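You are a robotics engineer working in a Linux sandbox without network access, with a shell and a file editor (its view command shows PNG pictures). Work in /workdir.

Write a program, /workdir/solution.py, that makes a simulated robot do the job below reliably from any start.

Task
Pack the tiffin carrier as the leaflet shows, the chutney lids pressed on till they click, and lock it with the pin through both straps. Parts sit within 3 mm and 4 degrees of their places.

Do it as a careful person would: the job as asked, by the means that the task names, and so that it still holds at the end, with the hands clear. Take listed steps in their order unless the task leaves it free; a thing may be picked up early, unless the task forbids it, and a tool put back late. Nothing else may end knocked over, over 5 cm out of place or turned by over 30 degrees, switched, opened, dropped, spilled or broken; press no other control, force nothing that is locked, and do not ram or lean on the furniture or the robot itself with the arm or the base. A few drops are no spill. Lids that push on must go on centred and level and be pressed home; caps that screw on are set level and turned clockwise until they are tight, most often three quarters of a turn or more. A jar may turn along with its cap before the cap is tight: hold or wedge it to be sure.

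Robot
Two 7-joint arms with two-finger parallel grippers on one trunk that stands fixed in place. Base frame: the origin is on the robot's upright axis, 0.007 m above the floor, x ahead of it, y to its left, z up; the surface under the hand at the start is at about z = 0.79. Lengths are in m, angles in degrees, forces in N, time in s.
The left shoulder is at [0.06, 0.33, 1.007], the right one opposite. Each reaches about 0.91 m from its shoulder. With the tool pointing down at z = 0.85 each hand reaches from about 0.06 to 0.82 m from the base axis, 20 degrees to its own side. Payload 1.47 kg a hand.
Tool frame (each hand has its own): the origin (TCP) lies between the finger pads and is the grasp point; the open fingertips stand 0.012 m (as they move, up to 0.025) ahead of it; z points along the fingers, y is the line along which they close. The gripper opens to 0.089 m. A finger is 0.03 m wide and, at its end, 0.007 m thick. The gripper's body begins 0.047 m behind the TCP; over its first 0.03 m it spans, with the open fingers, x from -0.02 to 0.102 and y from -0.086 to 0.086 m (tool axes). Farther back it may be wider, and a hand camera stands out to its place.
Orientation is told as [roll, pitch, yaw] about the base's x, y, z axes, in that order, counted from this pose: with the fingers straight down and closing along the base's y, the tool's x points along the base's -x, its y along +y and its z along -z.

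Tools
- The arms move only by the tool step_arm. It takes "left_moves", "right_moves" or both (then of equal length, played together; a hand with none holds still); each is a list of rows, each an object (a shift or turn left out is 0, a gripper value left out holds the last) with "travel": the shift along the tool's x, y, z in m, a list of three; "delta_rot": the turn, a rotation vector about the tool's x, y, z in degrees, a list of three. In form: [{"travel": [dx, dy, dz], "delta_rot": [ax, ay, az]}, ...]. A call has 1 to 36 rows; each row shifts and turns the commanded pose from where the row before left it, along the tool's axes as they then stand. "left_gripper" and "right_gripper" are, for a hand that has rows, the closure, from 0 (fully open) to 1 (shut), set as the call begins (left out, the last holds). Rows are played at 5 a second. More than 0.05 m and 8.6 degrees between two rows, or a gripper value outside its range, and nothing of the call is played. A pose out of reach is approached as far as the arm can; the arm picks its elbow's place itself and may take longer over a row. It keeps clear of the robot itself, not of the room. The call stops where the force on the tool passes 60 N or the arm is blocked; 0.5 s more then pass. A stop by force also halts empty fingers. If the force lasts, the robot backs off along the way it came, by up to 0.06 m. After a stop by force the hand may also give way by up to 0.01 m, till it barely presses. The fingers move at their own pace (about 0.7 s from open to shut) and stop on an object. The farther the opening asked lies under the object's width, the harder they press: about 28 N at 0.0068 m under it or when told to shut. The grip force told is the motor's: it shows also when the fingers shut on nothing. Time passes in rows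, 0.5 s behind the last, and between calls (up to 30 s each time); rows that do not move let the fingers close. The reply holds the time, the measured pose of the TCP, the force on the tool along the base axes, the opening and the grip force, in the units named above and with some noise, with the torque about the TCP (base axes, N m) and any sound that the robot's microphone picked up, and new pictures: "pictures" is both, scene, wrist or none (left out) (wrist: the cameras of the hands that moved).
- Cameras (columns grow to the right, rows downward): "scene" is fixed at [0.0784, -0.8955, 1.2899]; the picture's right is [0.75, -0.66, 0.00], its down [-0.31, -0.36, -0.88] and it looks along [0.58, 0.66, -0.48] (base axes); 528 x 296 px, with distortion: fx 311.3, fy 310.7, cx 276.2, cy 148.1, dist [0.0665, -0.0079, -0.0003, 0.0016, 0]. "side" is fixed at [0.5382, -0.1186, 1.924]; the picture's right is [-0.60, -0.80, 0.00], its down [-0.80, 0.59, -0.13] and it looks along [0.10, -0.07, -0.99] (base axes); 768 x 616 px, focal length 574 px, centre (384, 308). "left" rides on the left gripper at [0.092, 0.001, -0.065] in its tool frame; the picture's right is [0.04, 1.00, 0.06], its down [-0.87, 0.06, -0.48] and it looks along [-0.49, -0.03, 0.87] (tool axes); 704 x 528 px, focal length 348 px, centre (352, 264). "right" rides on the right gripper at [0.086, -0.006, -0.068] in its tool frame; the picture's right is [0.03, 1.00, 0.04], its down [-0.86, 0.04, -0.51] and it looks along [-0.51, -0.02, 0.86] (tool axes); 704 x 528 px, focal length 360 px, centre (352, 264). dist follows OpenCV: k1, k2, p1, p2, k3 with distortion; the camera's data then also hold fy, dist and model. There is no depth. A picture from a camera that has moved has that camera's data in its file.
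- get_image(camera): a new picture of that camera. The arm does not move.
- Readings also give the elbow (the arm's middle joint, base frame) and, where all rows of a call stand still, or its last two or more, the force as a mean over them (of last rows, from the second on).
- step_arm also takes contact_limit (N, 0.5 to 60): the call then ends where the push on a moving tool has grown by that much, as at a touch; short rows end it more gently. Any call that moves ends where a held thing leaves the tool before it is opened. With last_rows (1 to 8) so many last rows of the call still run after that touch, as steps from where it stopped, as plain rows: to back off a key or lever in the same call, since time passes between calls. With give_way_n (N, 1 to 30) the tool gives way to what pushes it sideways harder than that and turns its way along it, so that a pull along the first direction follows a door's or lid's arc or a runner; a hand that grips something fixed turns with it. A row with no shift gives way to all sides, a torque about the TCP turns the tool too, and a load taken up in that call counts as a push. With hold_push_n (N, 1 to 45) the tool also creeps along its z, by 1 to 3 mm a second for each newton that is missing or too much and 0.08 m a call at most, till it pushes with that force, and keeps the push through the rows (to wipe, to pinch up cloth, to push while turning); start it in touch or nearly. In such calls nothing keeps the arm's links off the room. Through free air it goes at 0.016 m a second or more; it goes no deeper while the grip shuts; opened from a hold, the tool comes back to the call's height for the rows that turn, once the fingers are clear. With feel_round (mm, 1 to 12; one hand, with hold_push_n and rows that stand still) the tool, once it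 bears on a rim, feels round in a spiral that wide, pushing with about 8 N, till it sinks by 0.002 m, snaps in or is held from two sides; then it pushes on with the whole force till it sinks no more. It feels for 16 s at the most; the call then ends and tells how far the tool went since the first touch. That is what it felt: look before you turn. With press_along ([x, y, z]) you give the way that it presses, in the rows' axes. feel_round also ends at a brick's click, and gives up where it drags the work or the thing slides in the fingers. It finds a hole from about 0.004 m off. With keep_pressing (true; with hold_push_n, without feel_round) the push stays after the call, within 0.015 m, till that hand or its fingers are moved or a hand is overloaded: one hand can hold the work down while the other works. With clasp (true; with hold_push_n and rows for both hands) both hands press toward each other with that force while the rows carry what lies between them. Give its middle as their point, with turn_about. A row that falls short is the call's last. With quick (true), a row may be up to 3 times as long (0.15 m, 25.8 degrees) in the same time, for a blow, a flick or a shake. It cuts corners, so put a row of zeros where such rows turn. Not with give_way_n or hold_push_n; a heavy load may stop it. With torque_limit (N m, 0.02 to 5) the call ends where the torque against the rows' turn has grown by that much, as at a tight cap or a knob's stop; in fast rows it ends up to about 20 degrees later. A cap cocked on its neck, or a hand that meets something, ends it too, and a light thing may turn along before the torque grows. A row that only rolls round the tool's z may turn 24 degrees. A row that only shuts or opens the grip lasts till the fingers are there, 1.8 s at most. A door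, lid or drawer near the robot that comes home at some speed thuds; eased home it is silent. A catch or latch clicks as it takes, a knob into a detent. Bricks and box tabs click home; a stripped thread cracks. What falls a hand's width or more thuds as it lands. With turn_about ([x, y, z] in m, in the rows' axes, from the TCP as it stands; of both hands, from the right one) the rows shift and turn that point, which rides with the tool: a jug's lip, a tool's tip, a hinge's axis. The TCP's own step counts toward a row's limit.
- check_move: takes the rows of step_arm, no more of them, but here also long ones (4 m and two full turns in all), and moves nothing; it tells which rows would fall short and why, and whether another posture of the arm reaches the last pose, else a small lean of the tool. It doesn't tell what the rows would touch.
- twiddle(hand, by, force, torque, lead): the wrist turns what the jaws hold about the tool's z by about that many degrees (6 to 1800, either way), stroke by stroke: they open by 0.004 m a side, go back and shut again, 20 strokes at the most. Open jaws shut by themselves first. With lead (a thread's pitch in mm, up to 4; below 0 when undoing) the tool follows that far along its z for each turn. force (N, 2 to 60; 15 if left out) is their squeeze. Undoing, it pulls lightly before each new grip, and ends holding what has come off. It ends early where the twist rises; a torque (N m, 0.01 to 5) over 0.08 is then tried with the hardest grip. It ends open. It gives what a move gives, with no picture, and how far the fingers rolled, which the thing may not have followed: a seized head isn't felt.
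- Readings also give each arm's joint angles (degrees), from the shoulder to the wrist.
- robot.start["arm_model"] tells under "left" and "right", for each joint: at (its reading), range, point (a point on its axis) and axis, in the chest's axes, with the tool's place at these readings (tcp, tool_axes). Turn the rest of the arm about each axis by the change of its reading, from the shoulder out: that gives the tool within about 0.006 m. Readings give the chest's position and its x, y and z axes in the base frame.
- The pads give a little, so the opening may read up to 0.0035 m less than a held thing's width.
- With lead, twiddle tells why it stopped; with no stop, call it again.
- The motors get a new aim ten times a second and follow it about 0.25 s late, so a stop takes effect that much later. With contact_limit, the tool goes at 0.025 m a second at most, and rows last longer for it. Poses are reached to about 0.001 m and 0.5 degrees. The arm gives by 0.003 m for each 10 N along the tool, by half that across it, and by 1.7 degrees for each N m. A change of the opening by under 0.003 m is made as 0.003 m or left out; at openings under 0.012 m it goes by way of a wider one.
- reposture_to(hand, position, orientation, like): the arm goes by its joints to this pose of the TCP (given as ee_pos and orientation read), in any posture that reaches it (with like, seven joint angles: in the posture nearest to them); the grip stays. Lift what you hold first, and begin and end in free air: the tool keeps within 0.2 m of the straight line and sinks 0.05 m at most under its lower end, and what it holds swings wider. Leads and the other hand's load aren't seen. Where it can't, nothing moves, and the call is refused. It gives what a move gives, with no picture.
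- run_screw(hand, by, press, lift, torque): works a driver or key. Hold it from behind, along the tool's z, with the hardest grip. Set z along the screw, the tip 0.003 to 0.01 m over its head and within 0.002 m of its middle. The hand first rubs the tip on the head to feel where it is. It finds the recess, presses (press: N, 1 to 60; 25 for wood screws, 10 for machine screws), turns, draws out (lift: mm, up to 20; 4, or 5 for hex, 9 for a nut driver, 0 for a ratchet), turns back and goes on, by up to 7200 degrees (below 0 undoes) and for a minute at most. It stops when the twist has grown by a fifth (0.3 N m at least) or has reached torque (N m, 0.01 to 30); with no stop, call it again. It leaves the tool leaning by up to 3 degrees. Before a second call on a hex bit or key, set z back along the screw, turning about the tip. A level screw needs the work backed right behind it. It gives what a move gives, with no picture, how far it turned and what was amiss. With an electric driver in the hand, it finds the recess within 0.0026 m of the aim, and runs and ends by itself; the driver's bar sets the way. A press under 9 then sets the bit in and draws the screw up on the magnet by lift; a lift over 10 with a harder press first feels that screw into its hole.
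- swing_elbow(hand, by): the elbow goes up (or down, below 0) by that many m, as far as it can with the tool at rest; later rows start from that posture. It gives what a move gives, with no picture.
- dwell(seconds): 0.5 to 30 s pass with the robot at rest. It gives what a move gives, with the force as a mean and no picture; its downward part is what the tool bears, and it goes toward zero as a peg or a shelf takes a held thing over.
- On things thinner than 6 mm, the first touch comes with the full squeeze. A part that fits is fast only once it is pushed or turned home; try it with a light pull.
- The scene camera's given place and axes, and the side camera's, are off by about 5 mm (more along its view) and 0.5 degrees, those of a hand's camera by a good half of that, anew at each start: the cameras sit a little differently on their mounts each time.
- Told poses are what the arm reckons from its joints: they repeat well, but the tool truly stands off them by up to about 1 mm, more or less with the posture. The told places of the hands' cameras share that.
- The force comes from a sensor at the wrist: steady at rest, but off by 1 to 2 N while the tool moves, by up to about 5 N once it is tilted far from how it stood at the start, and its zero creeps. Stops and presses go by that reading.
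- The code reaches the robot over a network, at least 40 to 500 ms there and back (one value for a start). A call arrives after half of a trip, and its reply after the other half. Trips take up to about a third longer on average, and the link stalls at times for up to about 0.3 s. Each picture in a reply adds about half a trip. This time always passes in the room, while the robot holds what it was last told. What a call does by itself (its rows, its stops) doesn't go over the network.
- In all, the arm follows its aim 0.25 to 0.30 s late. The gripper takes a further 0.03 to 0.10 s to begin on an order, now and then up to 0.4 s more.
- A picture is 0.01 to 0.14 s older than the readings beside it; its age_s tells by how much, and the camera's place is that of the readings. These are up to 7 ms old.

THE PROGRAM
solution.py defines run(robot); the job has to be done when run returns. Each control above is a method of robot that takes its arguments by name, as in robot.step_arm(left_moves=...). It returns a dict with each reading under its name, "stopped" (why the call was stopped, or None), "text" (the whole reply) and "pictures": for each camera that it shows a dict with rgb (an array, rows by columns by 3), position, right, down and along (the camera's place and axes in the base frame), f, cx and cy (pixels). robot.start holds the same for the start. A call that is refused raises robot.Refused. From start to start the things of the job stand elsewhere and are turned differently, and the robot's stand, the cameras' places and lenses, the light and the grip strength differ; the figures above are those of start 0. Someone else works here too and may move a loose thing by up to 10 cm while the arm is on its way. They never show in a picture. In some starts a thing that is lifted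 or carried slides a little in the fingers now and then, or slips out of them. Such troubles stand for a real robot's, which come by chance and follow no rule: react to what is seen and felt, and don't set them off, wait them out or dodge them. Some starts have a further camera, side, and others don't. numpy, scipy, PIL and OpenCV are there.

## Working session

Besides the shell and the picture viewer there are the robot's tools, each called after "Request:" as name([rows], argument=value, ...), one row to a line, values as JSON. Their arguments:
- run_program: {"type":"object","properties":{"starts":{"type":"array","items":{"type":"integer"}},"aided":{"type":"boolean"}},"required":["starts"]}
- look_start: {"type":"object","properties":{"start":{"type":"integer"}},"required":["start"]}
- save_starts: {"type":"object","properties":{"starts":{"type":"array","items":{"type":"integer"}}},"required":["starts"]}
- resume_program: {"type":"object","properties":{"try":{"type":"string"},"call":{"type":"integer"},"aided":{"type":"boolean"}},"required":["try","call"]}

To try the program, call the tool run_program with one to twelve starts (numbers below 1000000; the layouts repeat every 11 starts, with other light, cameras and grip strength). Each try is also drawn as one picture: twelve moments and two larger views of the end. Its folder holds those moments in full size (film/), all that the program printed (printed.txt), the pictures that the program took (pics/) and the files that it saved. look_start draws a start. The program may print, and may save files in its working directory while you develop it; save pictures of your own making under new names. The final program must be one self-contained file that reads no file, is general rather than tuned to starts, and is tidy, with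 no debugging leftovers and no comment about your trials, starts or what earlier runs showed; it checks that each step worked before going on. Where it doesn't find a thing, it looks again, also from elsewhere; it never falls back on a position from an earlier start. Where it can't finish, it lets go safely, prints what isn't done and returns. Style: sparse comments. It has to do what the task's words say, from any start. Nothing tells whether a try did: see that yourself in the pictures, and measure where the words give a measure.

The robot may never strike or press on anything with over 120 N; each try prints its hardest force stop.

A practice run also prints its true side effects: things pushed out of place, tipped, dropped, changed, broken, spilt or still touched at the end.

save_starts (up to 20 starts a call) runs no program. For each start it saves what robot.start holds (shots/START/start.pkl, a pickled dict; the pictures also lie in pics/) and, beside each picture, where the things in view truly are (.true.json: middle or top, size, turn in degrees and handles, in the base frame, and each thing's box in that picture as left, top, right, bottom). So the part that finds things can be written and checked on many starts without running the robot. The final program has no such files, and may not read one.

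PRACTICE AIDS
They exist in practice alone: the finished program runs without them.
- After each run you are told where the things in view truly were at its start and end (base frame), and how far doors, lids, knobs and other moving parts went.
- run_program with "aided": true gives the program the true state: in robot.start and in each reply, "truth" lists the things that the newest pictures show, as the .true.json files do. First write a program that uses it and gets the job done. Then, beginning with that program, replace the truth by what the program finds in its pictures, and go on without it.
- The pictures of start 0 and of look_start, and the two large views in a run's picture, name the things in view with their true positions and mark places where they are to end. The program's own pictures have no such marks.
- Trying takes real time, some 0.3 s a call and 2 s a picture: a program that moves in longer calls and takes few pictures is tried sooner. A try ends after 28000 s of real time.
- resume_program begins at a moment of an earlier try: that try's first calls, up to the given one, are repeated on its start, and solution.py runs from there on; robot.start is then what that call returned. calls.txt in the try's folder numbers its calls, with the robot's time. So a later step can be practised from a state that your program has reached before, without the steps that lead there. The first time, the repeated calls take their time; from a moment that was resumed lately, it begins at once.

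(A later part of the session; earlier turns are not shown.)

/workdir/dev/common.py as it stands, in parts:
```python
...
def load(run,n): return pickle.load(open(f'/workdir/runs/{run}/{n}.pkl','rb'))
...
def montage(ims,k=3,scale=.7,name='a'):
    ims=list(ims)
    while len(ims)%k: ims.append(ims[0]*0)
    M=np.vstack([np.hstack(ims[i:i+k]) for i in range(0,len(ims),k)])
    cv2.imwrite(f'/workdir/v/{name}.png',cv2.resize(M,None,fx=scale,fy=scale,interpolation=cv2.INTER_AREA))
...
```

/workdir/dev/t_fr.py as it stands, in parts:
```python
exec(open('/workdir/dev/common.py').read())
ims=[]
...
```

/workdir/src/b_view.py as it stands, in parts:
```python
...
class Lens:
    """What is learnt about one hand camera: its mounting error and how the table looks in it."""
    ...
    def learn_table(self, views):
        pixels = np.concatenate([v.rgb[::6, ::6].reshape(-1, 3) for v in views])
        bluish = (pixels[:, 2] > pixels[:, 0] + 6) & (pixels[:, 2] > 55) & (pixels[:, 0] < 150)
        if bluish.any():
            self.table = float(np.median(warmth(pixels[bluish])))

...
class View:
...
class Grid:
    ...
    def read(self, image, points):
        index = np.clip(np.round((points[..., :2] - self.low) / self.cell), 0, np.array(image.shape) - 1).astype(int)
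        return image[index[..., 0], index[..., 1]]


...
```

Request:
run_program(starts=[11,12,13,14,15,16,17,18,19,20,21], aided=true)

```text
start 11: the program ran to its end; ended at 44 s after 22 calls; force stops 0; side effects: none; picture: runs/008_start11/film.png
truly, at the start (base frame, m): tiffin frame middle [0.745, -0.217, 0.861], turned -119.0 degrees; tiffin tin middle [0.858, -0.017, 0.819], turned 169.0 degrees; tiffin tin middle [0.539, -0.267, 0.819], turned 173.0 degrees; idli middle [0.719, 0.178, 0.807], turned -27.0 degrees; idli middle [0.656, 0.229, 0.807], turned 150.0 degrees; idli middle [0.652, 0.135, 0.807], turned -97.0 degrees; mint chutney pot middle [0.585, -0.477, 0.805], turned 160.0 degrees; tomato chutney pot middle [0.541, -0.573, 0.805], turned -157.0 degrees; tiffin lid middle [0.568, -0.071, 0.82], turned -87.0 degrees; locking pin middle [0.699, -0.501, 0.797], turned -118.0 degrees; chutney pot lid middle [0.469, -0.426, 0.797], turned 149.0 degrees; chutney pot lid middle [0.433, -0.568, 0.797], turned 149.0 degrees; steel idli dish middle [0.69, 0.183, 0.802], turned 175.0 degrees
truly, at the end (base frame, m): tiffin frame middle [0.745, -0.217, 0.861], turned -119.0 degrees; tiffin tin middle [0.858, -0.017, 0.819], turned 169.0 degrees; tiffin tin middle [0.539, -0.267, 0.819], turned 173.0 degrees; idli middle [0.719, 0.178, 0.807], turned -27.0 degrees; idli middle [0.656, 0.229, 0.807], turned 150.0 degrees; idli middle [0.652, 0.135, 0.807], turned -97.0 degrees; mint chutney pot middle [0.585, -0.477, 0.805], turned 160.0 degrees; tomato chutney pot middle [0.541, -0.573, 0.805], turned -157.0 degrees; tiffin lid middle [0.568, -0.071, 0.82], turned -87.0 degrees; locking pin middle [0.699, -0.501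, 0.797], turned -118.0 degrees; chutney pot lid middle [0.469, -0.426, 0.797], turned 149.0 degrees; chutney pot lid middle [0.433, -0.568, 0.797], turned 149.0 degrees

start 12: the program ran to its end; ended at 40 s after 22 calls; force stops 0; side effects: none; picture: runs/008_start12/film.png
truly, at the start (base frame, m): tiffin frame middle [0.718, -0.253, 0.763], turned -99.0 degrees; tiffin tin middle [0.583, -0.081, 0.73], turned -175.0 degrees; tiffin tin middle [0.576, -0.277, 0.73], turned -156.0 degrees; idli middle [0.753, 0.147, 0.721], turned 19.0 degrees; idli middle [0.676, 0.145, 0.721], turned -106.0 degrees; idli middle [0.704, 0.089, 0.721], turned 9.0 degrees; mint chutney pot middle [0.56, -0.548, 0.72], turned 138.0 degrees; tomato chutney pot middle [0.583, -0.438, 0.72], turned 146.0 degrees; tiffin lid middle [0.762, -0.034, 0.731], turned -87.0 degrees; locking pin middle [0.673, -0.476, 0.713], turned -105.0 degrees; chutney pot lid middle [0.526, -0.411, 0.713], turned 167.0 degrees; chutney pot lid middle [0.494, -0.481, 0.713], turned 163.0 degrees; steel idli dish middle [0.717, 0.129, 0.717], turned -178.0 degrees
truly, at the end (base frame, m): tiffin frame middle [0.718, -0.253, 0.763], turned -99.0 degrees; tiffin tin middle [0.583, -0.081, 0.73], turned -175.0 degrees; tiffin tin middle [0.576, -0.277, 0.73], turned -156.0 degrees; idli middle [0.753, 0.147, 0.721], turned 19.0 degrees; idli middle [0.676, 0.145, 0.721], turned -106.0 degrees; idli middle [0.704, 0.089, 0.721], turned 9.0 degrees; mint chutney pot middle [0.56, -0.548, 0.72], turned 138.0 degrees; tomato chutney pot middle [0.583, -0.438, 0.72], turned 146.0 degrees; tiffin lid middle [0.762, -0.034, 0.731], turned -87.0 degrees; locking pin middle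 [0.673, -0.476, 0.713], turned -105.0 degrees; chutney pot lid middle [0.526, -0.411, 0.713], turned 167.0 degrees; chutney pot lid middle [0.494, -0.481, 0.713], turned 163.0 degrees

start 13: the program ran to its end; ended at 38 s after 22 calls; force stops 0; side effects: none; picture: runs/008_start13/film.png
truly, at the start (base frame, m): tiffin frame middle [0.733, 0.103, 0.753], turned -94.0 degrees; tiffin tin middle [0.679, 0.257, 0.719], turned -177.0 degrees; tiffin tin middle [0.591, 0.018, 0.719], turned -178.0 degrees; idli middle [0.59, 0.466, 0.71], turned 164.0 degrees; idli middle [0.522, 0.495, 0.71], turned 107.0 degrees; idli middle [0.542, 0.437, 0.71], turned 75.0 degrees; mint chutney pot middle [0.721, -0.067, 0.709], turned -162.0 degrees; tomato chutney pot middle [0.704, -0.192, 0.709], turned -152.0 degrees; tiffin lid middle [0.55, 0.173, 0.72], turned -38.0 degrees; locking pin middle [0.811, -0.101, 0.702], turned -96.0 degrees; chutney pot lid middle [0.637, -0.116, 0.702], turned 174.0 degrees; chutney pot lid middle [0.634, -0.214, 0.702], turned -148.0 degrees; steel idli dish middle [0.564, 0.47, 0.706], turned 177.0 degrees; washing-up liquid middle [0.451, 0.629, 0.803], turned -46.0 degrees
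truly, at the end (base frame, m): tiffin frame middle [0.733, 0.103, 0.753], turned -94.0 degrees; tiffin tin middle [0.679, 0.257, 0.719], turned -177.0 degrees; tiffin tin middle [0.591, 0.018, 0.719], turned -178.0 degrees; idli middle [0.59, 0.466, 0.71], turned 164.0 degrees; idli middle [0.522, 0.495, 0.71], turned 107.0 degrees; idli middle [0.542, 0.437, 0.71], turned 75.0 degrees; mint chutney pot middle [0.721, -0.067, 0.709], turned -162.0 degrees; tomato chutney pot middle [0.704, -0.192, 0.709], turned -152.0 degrees; tiffin lid middle [0.55, 0.173, 0.72], turned -38.0 degrees; locking pin middle [0.811, -0.101, 0.702], turned -96.0 degrees; chutney pot lid middle [0.637, -0.116, 0.702], turned 174.0 degrees; chutney pot lid middle [0.634, -0.214, 0.702], turned -148.0 degrees

start 14: the program ran to its end; ended at 35 s after 22 calls; force stops 0; side effects: none; picture: runs/008_start14/film.png
truly, at the start (base frame, m): tiffin frame middle [0.71, -0.216, 0.847], turned -95.0 degrees; tiffin tin middle [0.563, -0.045, 0.807], turned 160.0 degrees; tiffin tin middle [0.75, -0.053, 0.807], turned 155.0 degrees; idli middle [0.686, 0.21, 0.797], turned 124.0 degrees; idli middle [0.625, 0.262, 0.797], turned -81.0 degrees; idli middle [0.622, 0.19, 0.797], turned 80.0 degrees; mint chutney pot middle [0.595, -0.439, 0.795], turned 145.0 degrees; tomato chutney pot middle [0.551, -0.563, 0.795], turned -160.0 degrees; tiffin lid middle [0.516, -0.23, 0.808], turned -67.0 degrees; locking pin middle [0.708, -0.471, 0.787], turned -145.0 degrees; chutney pot lid middle [0.484, -0.359, 0.787], turned -161.0 degrees; chutney pot lid middle [0.463, -0.476, 0.787], turned 139.0 degrees; steel idli dish middle [0.649, 0.211, 0.792], turned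 172.0 degrees
truly, at the end (base frame, m): tiffin frame middle [0.71, -0.216, 0.847], turned -95.0 degrees; tiffin tin middle [0.563, -0.045, 0.807], turned 160.0 degrees; tiffin tin middle [0.75, -0.053, 0.807], turned 155.0 degrees; idli middle [0.686, 0.21, 0.797], turned 124.0 degrees; idli middle [0.625, 0.262, 0.797], turned -81.0 degrees; idli middle [0.622, 0.19, 0.797], turned 80.0 degrees; mint chutney pot middle [0.595, -0.439, 0.795], turned 145.0 degrees; tomato chutney pot middle [0.551, -0.563, 0.795], turned -160.0 degrees; tiffin lid middle [0.516, -0.23, 0.808], turned -67.0 degrees; locking pin middle [0.708, -0.471, 0.787], turned -145.0 degrees; chutney pot lid middle [0.484, -0.359, 0.787], turned -161.0 degrees; chutney pot lid middle [0.463, -0.476, 0.787], turned 139.0 degrees

start 15: the program ran to its end; ended at 43 s after 22 calls; force stops 0; side effects: none; picture: runs/008_start15/film.png
truly, at the start (base frame, m): tiffin frame middle [0.753, -0.176, 0.769], turned -128.0 degrees; tiffin tin middle [0.592, -0.011, 0.733], turned 169.0 degrees; tiffin tin middle [0.575, -0.238, 0.733], turned -175.0 degrees; idli middle [0.773, 0.207, 0.723], turned 17.0 degrees; idli middle [0.684, 0.241, 0.723], turned 97.0 degrees; idli middle [0.705, 0.183, 0.723], turned -104.0 degrees; mint chutney pot middle [0.61, -0.404, 0.722], turned 178.0 degrees; tomato chutney pot middle [0.627, -0.473, 0.722], turned 167.0 degrees; tiffin lid middle [0.76, 0.014, 0.734], turned -72.0 degrees; locking pin middle [0.725, -0.43, 0.714], turned -58.0 degrees; chutney pot lid middle [0.477, -0.396, 0.714], turned 169.0 degrees; chutney pot lid middle [0.527, -0.483, 0.714], turned 166.0 degrees; steel idli dish middle [0.723, 0.214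, 0.719], turned -166.0 degrees; cream cleaner middle [0.485, -0.674, 0.813], turned 62.0 degrees
truly, at the end (base frame, m): tiffin frame middle [0.753, -0.176, 0.769], turned -128.0 degrees; tiffin tin middle [0.592, -0.011, 0.733], turned 169.0 degrees; tiffin tin middle [0.575, -0.238, 0.733], turned -175.0 degrees; idli middle [0.773, 0.207, 0.723], turned 17.0 degrees; idli middle [0.684, 0.241, 0.723], turned 97.0 degrees; idli middle [0.705, 0.183, 0.723], turned -104.0 degrees; mint chutney pot middle [0.61, -0.404, 0.722], turned 178.0 degrees; tomato chutney pot middle [0.627, -0.473, 0.722], turned 167.0 degrees; tiffin lid middle [0.76, 0.014, 0.734], turned -72.0 degrees; locking pin middle [0.725, -0.43, 0.714], turned -58.0 degrees; chutney pot lid middle [0.477, -0.396, 0.714], turned 169.0 degrees; chutney pot lid middle [0.527, -0.483, 0.714], turned 166.0 degrees

start 16: the program ran to its end; ended at 38 s after 22 calls; force stops 0; side effects: none; picture: runs/008_start16/film.png
truly, at the start (base frame, m): tiffin frame middle [0.741, -0.159, 0.762], turned -117.0 degrees; tiffin tin middle [0.612, 0.008, 0.729], turned 159.0 degrees; tiffin tin middle [0.604, -0.183, 0.729], turned -160.0 degrees; idli middle [0.756, 0.255, 0.72], turned 164.0 degrees; idli middle [0.69, 0.275, 0.72], turned 163.0 degrees; idli middle [0.683, 0.215, 0.72], turned 13.0 degrees; mint chutney pot middle [0.663, -0.266, 0.718], turned -179.0 degrees; tomato chutney pot middle [0.637, -0.416, 0.718], turned 178.0 degrees; tiffin lid middle [0.82, 0.052, 0.729], turned -102.0 degrees; locking pin middle [0.789, -0.339, 0.711], turned -124.0 degrees; chutney pot lid middle [0.609, -0.311, 0.711], turned 144.0 degrees; chutney pot lid middle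 [0.552, -0.423, 0.711], turned 157.0 degrees; steel idli dish middle [0.711, 0.241, 0.716], turned -179.0 degrees
truly, at the end (base frame, m): tiffin frame middle [0.741, -0.159, 0.762], turned -117.0 degrees; tiffin tin middle [0.612, 0.008, 0.729], turned 159.0 degrees; tiffin tin middle [0.604, -0.183, 0.729], turned -160.0 degrees; idli middle [0.756, 0.255, 0.72], turned 164.0 degrees; idli middle [0.69, 0.275, 0.72], turned 163.0 degrees; idli middle [0.683, 0.215, 0.72], turned 13.0 degrees; mint chutney pot middle [0.663, -0.266, 0.718], turned -179.0 degrees; tomato chutney pot middle [0.637, -0.416, 0.718], turned 178.0 degrees; tiffin lid middle [0.82, 0.052, 0.729], turned -102.0 degrees; locking pin middle [0.789, -0.339, 0.711], turned -124.0 degrees; chutney pot lid middle [0.609, -0.311, 0.711], turned 144.0 degrees; chutney pot lid middle [0.552, -0.423, 0.711], turned 157.0 degrees

start 17: the program ran to its end; ended at 33 s after 22 calls; force stops 0; side effects: none; picture: runs/008_start17/film.png
truly, at the start (base frame, m): tiffin frame middle [0.755, -0.191, 0.753], turned -112.0 degrees; tiffin tin middle [0.596, 0.001, 0.72], turned 178.0 degrees; tiffin tin middle [0.57, -0.218, 0.72], turned -179.0 degrees; idli middle [0.693, 0.196, 0.711], turned 54.0 degrees; idli middle [0.643, 0.234, 0.711], turned 10.0 degrees; idli middle [0.612, 0.185, 0.711], turned 51.0 degrees; mint chutney pot middle [0.592, -0.477, 0.71], turned 156.0 degrees; tomato chutney pot middle [0.609, -0.349, 0.71], turned -174.0 degrees; tiffin lid middle [0.758, 0.026, 0.721], turned -88.0 degrees; locking pin middle [0.746, -0.346, 0.703], turned -117.0 degrees; chutney pot lid middle [0.504, -0.377, 0.703], turned 165.0 degrees; chutney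 pot lid middle [0.5, -0.483, 0.703], turned 150.0 degrees; steel idli dish middle [0.652, 0.2, 0.707], turned 160.0 degrees
truly, at the end (base frame, m): tiffin frame middle [0.755, -0.191, 0.753], turned -112.0 degrees; tiffin tin middle [0.596, 0.001, 0.72], turned 178.0 degrees; tiffin tin middle [0.57, -0.218, 0.72], turned -179.0 degrees; idli middle [0.693, 0.196, 0.711], turned 54.0 degrees; idli middle [0.643, 0.234, 0.711], turned 10.0 degrees; idli middle [0.612, 0.185, 0.711], turned 51.0 degrees; mint chutney pot middle [0.592, -0.477, 0.71], turned 156.0 degrees; tomato chutney pot middle [0.609, -0.349, 0.71], turned -174.0 degrees; tiffin lid middle [0.758, 0.026, 0.721], turned -88.0 degrees; locking pin middle [0.746, -0.346, 0.703], turned -117.0 degrees; chutney pot lid middle [0.504, -0.377, 0.703], turned 165.0 degrees; chutney pot lid middle [0.5, -0.483, 0.703], turned 150.0 degrees

start 18: the program ran to its end; ended at 37 s after 22 calls; force stops 0; side effects: none; picture: runs/008_start18/film.png
truly, at the start (base frame, m): tiffin frame middle [0.767, -0.07, 0.815], turned -79.0 degrees; tiffin tin middle [0.74, 0.128, 0.78], turned -171.0 degrees; tiffin tin middle [0.604, -0.125, 0.78], turned -162.0 degrees; idli middle [0.683, 0.372, 0.771], turned 49.0 degrees; idli middle [0.64, 0.415, 0.771], turned -89.0 degrees; idli middle [0.62, 0.35, 0.771], turned 86.0 degrees; mint chutney pot middle [0.647, -0.303, 0.769], turned 175.0 degrees; tomato chutney pot middle [0.636, -0.237, 0.769], turned -175.0 degrees; tiffin lid middle [0.559, 0.03, 0.781], turned -95.0 degrees; locking pin middle [0.728, -0.267, 0.762], turned -62.0 degrees; chutney pot lid middle [0.536, -0.251, 0.762], turned -169.0 degrees; chutney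 pot lid middle [0.646, -0.368, 0.762], turned 149.0 degrees; steel idli dish middle [0.645, 0.368, 0.767], turned 163.0 degrees; steel urad dal canister middle [0.8, -0.551, 0.83], turned -117.0 degrees
truly, at the end (base frame, m): tiffin frame middle [0.767, -0.07, 0.815], turned -79.0 degrees; tiffin tin middle [0.74, 0.128, 0.78], turned -171.0 degrees; tiffin tin middle [0.604, -0.125, 0.78], turned -162.0 degrees; idli middle [0.683, 0.372, 0.771], turned 49.0 degrees; idli middle [0.64, 0.415, 0.771], turned -89.0 degrees; idli middle [0.62, 0.35, 0.771], turned 86.0 degrees; mint chutney pot middle [0.647, -0.303, 0.769], turned 175.0 degrees; tomato chutney pot middle [0.636, -0.237, 0.769], turned -175.0 degrees; tiffin lid middle [0.559, 0.03, 0.781], turned -95.0 degrees; locking pin middle [0.728, -0.267, 0.762], turned -62.0 degrees; chutney pot lid middle [0.536, -0.251, 0.762], turned -169.0 degrees; chutney pot lid middle [0.646, -0.368, 0.762], turned 149.0 degrees

start 19: the program ran to its end; ended at 38 s after 22 calls; force stops 0; side effects: none; picture: runs/008_start19/film.png
truly, at the start (base frame, m): tiffin frame middle [0.778, -0.014, 0.864], turned -102.0 degrees; tiffin tin middle [0.574, 0.039, 0.823], turned 174.0 degrees; tiffin tin middle [0.593, -0.124, 0.823], turned -160.0 degrees; idli middle [0.617, 0.376, 0.812], turned 39.0 degrees; idli middle [0.556, 0.449, 0.812], turned -40.0 degrees; idli middle [0.541, 0.373, 0.812], turned 152.0 degrees; mint chutney pot middle [0.649, -0.372, 0.811], turned -175.0 degrees; tomato chutney pot middle [0.659, -0.26, 0.811], turned -178.0 degrees; tiffin lid middle [0.736, 0.177, 0.824], turned -56.0 degrees; locking pin middle [0.775, -0.273, 0.802], turned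 -126.0 degrees; chutney pot lid middle [0.541, -0.259, 0.803], turned 164.0 degrees; chutney pot lid middle [0.554, -0.4, 0.803], turned -164.0 degrees
truly, at the end (base frame, m): tiffin frame middle [0.778, -0.014, 0.864], turned -102.0 degrees; tiffin tin middle [0.574, 0.039, 0.823], turned 174.0 degrees; tiffin tin middle [0.593, -0.124, 0.823], turned -160.0 degrees; idli middle [0.617, 0.376, 0.812], turned 39.0 degrees; idli middle [0.556, 0.449, 0.812], turned -40.0 degrees; idli middle [0.541, 0.373, 0.812], turned 152.0 degrees; mint chutney pot middle [0.649, -0.372, 0.811], turned -175.0 degrees; tomato chutney pot middle [0.659, -0.26, 0.811], turned -178.0 degrees; tiffin lid middle [0.736, 0.177, 0.824], turned -56.0 degrees; locking pin middle [0.775, -0.273, 0.802], turned -126.0 degrees; chutney pot lid middle [0.541, -0.259, 0.803], turned 164.0 degrees; chutney pot lid middle [0.554, -0.4, 0.803], turned -164.0 degrees

start 20: the program ran to its end; ended at 34 s after 22 calls; force stops 0; side effects: none; picture: runs/008_start20/film.png
truly, at the start (base frame, m): tiffin frame middle [0.751, -0.21, 0.774], turned -88.0 degrees; tiffin tin middle [0.573, -0.045, 0.738], turned 165.0 degrees; tiffin tin middle [0.555, -0.228, 0.738], turned 153.0 degrees; idli middle [0.795, 0.188, 0.728], turned -155.0 degrees; idli middle [0.735, 0.226, 0.728], turned 47.0 degrees; idli middle [0.737, 0.135, 0.728], turned -96.0 degrees; mint chutney pot middle [0.576, -0.515, 0.727], turned 178.0 degrees; tomato chutney pot middle [0.493, -0.339, 0.727], turned 149.0 degrees; tiffin lid middle [0.774, -0.037, 0.739], turned -84.0 degrees; locking pin middle [0.713, -0.412, 0.719], turned -101.0 degrees; chutney pot lid middle [0.593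, -0.394, 0.72], turned -149.0 degrees; chutney pot lid middle [0.495, -0.47, 0.72], turned 129.0 degrees; steel tumbler middle [0.588, 0.165, 0.761], turned -79.0 degrees; washing-up liquid middle [0.413, -0.685, 0.821], turned -56.0 degrees
truly, at the end (base frame, m): tiffin frame middle [0.751, -0.21, 0.774], turned -88.0 degrees; tiffin tin middle [0.573, -0.045, 0.738], turned 165.0 degrees; tiffin tin middle [0.555, -0.228, 0.738], turned 153.0 degrees; idli middle [0.795, 0.188, 0.728], turned -155.0 degrees; idli middle [0.735, 0.226, 0.728], turned 47.0 degrees; idli middle [0.737, 0.135, 0.728], turned -96.0 degrees; mint chutney pot middle [0.576, -0.515, 0.727], turned 178.0 degrees; tomato chutney pot middle [0.493, -0.339, 0.727], turned 149.0 degrees; tiffin lid middle [0.774, -0.037, 0.739], turned -84.0 degrees; locking pin middle [0.713, -0.412, 0.719], turned -101.0 degrees; chutney pot lid middle [0.593, -0.394, 0.72], turned -149.0 degrees; chutney pot lid middle [0.495, -0.47, 0.72], turned 129.0 degrees

start 21: the program ran to its end; ended at 36 s after 22 calls; force stops 0; side effects: none; picture: runs/008_start21/film.png
truly, at the start (base frame, m): tiffin frame middle [0.734, -0.198, 0.753], turned -102.0 degrees; tiffin tin middle [0.578, -0.077, 0.716], turned 156.0 degrees; tiffin tin middle [0.571, -0.25, 0.716], turned -173.0 degrees; idli middle [0.716, 0.253, 0.706], turned -74.0 degrees; idli middle [0.656, 0.265, 0.706], turned -41.0 degrees; idli middle [0.64, 0.199, 0.706], turned -3.0 degrees; mint chutney pot middle [0.641, -0.371, 0.704], turned 148.0 degrees; tomato chutney pot middle [0.616, -0.472, 0.704], turned 158.0 degrees; tiffin lid middle [0.746, -0.004, 0.717], turned -60.0 degrees; locking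 pin middle [0.727, -0.406, 0.697], turned -73.0 degrees; chutney pot lid middle [0.514, -0.345, 0.697], turned 151.0 degrees; chutney pot lid middle [0.494, -0.445, 0.697], turned 150.0 degrees; steel idli dish middle [0.677, 0.226, 0.702], turned 179.0 degrees
truly, at the end (base frame, m): tiffin frame middle [0.734, -0.198, 0.753], turned -102.0 degrees; tiffin tin middle [0.578, -0.077, 0.716], turned 156.0 degrees; tiffin tin middle [0.571, -0.25, 0.716], turned -173.0 degrees; idli middle [0.716, 0.253, 0.706], turned -74.0 degrees; idli middle [0.656, 0.265, 0.706], turned -41.0 degrees; idli middle [0.64, 0.199, 0.706], turned -3.0 degrees; mint chutney pot middle [0.641, -0.371, 0.704], turned 148.0 degrees; tomato chutney pot middle [0.616, -0.472, 0.704], turned 158.0 degrees; tiffin lid middle [0.746, -0.004, 0.717], turned -60.0 degrees; locking pin middle [0.727, -0.406, 0.697], turned -73.0 degrees; chutney pot lid middle [0.514, -0.345, 0.697], turned 151.0 degrees; chutney pot lid middle [0.494, -0.445, 0.697], turned 150.0 degrees
```

```bash
cd /workdir && cat >> dev/common.py <<'E'
def vload(run,n,lenses=None):
    d=load(run,n if isinstance(n,str) else 'v%03d'%n); d['rgb']=cv2.imdecode(d['rgb'],1)
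    if lenses: lens=lenses[d['hand']]
    else: lens=Lens(); vars(lens).update(d['lens']); lens.error=d['err']
    v=View(d,lens,d['p'],d['R'],d['w']); v.truth=d['truth']; v.hand=d['hand']; v.name=str(n); return v
def survey_views(k):
    lenses={'left':Lens(),'right':Lens()}
    S=[vload(f'008_start{k}',i,lenses) for i in range(8)]
    for l in lenses.values(): l.learn_table([v for v in S if v.lens is l])
    return lenses,S,load(f'007_start{k%11}','truth')
E
cat > dev/m.py <<'E'
exec(open('/workdir/dev/common.py').read())
run=sys.argv[1]; ims=[]
for n in sys.argv[2:]:
    im=cv2.imdecode(load(run,'v%03d'%int(n))['rgb'],1)[...,::-1].copy(); cv2.putText(im,n,(5,25),0,.9,(0,255,255),2); ims.append(im)
n=len(ims); montage(ims,*((1,1) if n==1 else (2,1) if n==2 else (2,.85) if n<=4 else (3,.66) if n<=6 else (4,.5)))
E
python dev/m.py 008_start19 0 1 2 3 7 6 5 4; cut -c1-150 runs/008_start19/log.txt | grep -v look | head -12
```

```text
  [1] t1 l n1 [0.3787 0.0993 1.1423] err [0.  0.1 0. ] 0.0 F [0.   0.01 0.01] w 88.8/0.0 q7 -142   
  [2] t2 r n1 [ 0.3536 -0.1703  1.14  ] err [ 0.2 -0.2  0. ] 0.0 F [-0.1  0.1 -0.3] w 88.8/0.0 q7 -138   
[-21.4, -32.3, -0.9, 111.0, 2.2, 81.3, -7.2] 5.4
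[-21.1, -32.3, -1.0, 110.8, 1.9, 81.5, -7.1] 9.0
  [5] t11 l n6 [0.4396 0.5197 1.219 ] err [-0.4 -0.3 -1. ] 0.4 F [-0.4  0.   0.7] w 11.5/0.0 q7 -34   
[-12.3, -38.5, -17.0, 127.0, 13.4, 49.8, -34.1] -42.52887354153779
  [7] t14 l n7 [0.6604 0.3788 1.1997] err [ 0.4 -1.2 -0.3] 0.1 F [-0.4  0.3  0. ] w 11.5/0.0 q7 -6   
[-6.1, 9.0, 0.7, 76.2, 2.3, 70.9, -5.9] -5.698370245263476
  [9] t17 l n9 [0.618  0.0601 1.2005] err [-2.   0.1  0.5] 0.4 F [-0.4  0.3  0.6] w 11.5/0.1 q7 15   
[15.0, 11.2, 15.2, 74.8, -9.8, 68.5, 15.4] 12.71638742131691
  [11] t20 l n5 [0.4497 0.16   1.2189] err [-0.3  0.  -1.1] 0.3 F [-0.7  0.   0.5] w 11.5/0.1 q7 17   
[13.6, -40.2, 10.5, 130.4, -5.4, 44.2, 16.8] 23.109938036384364
```

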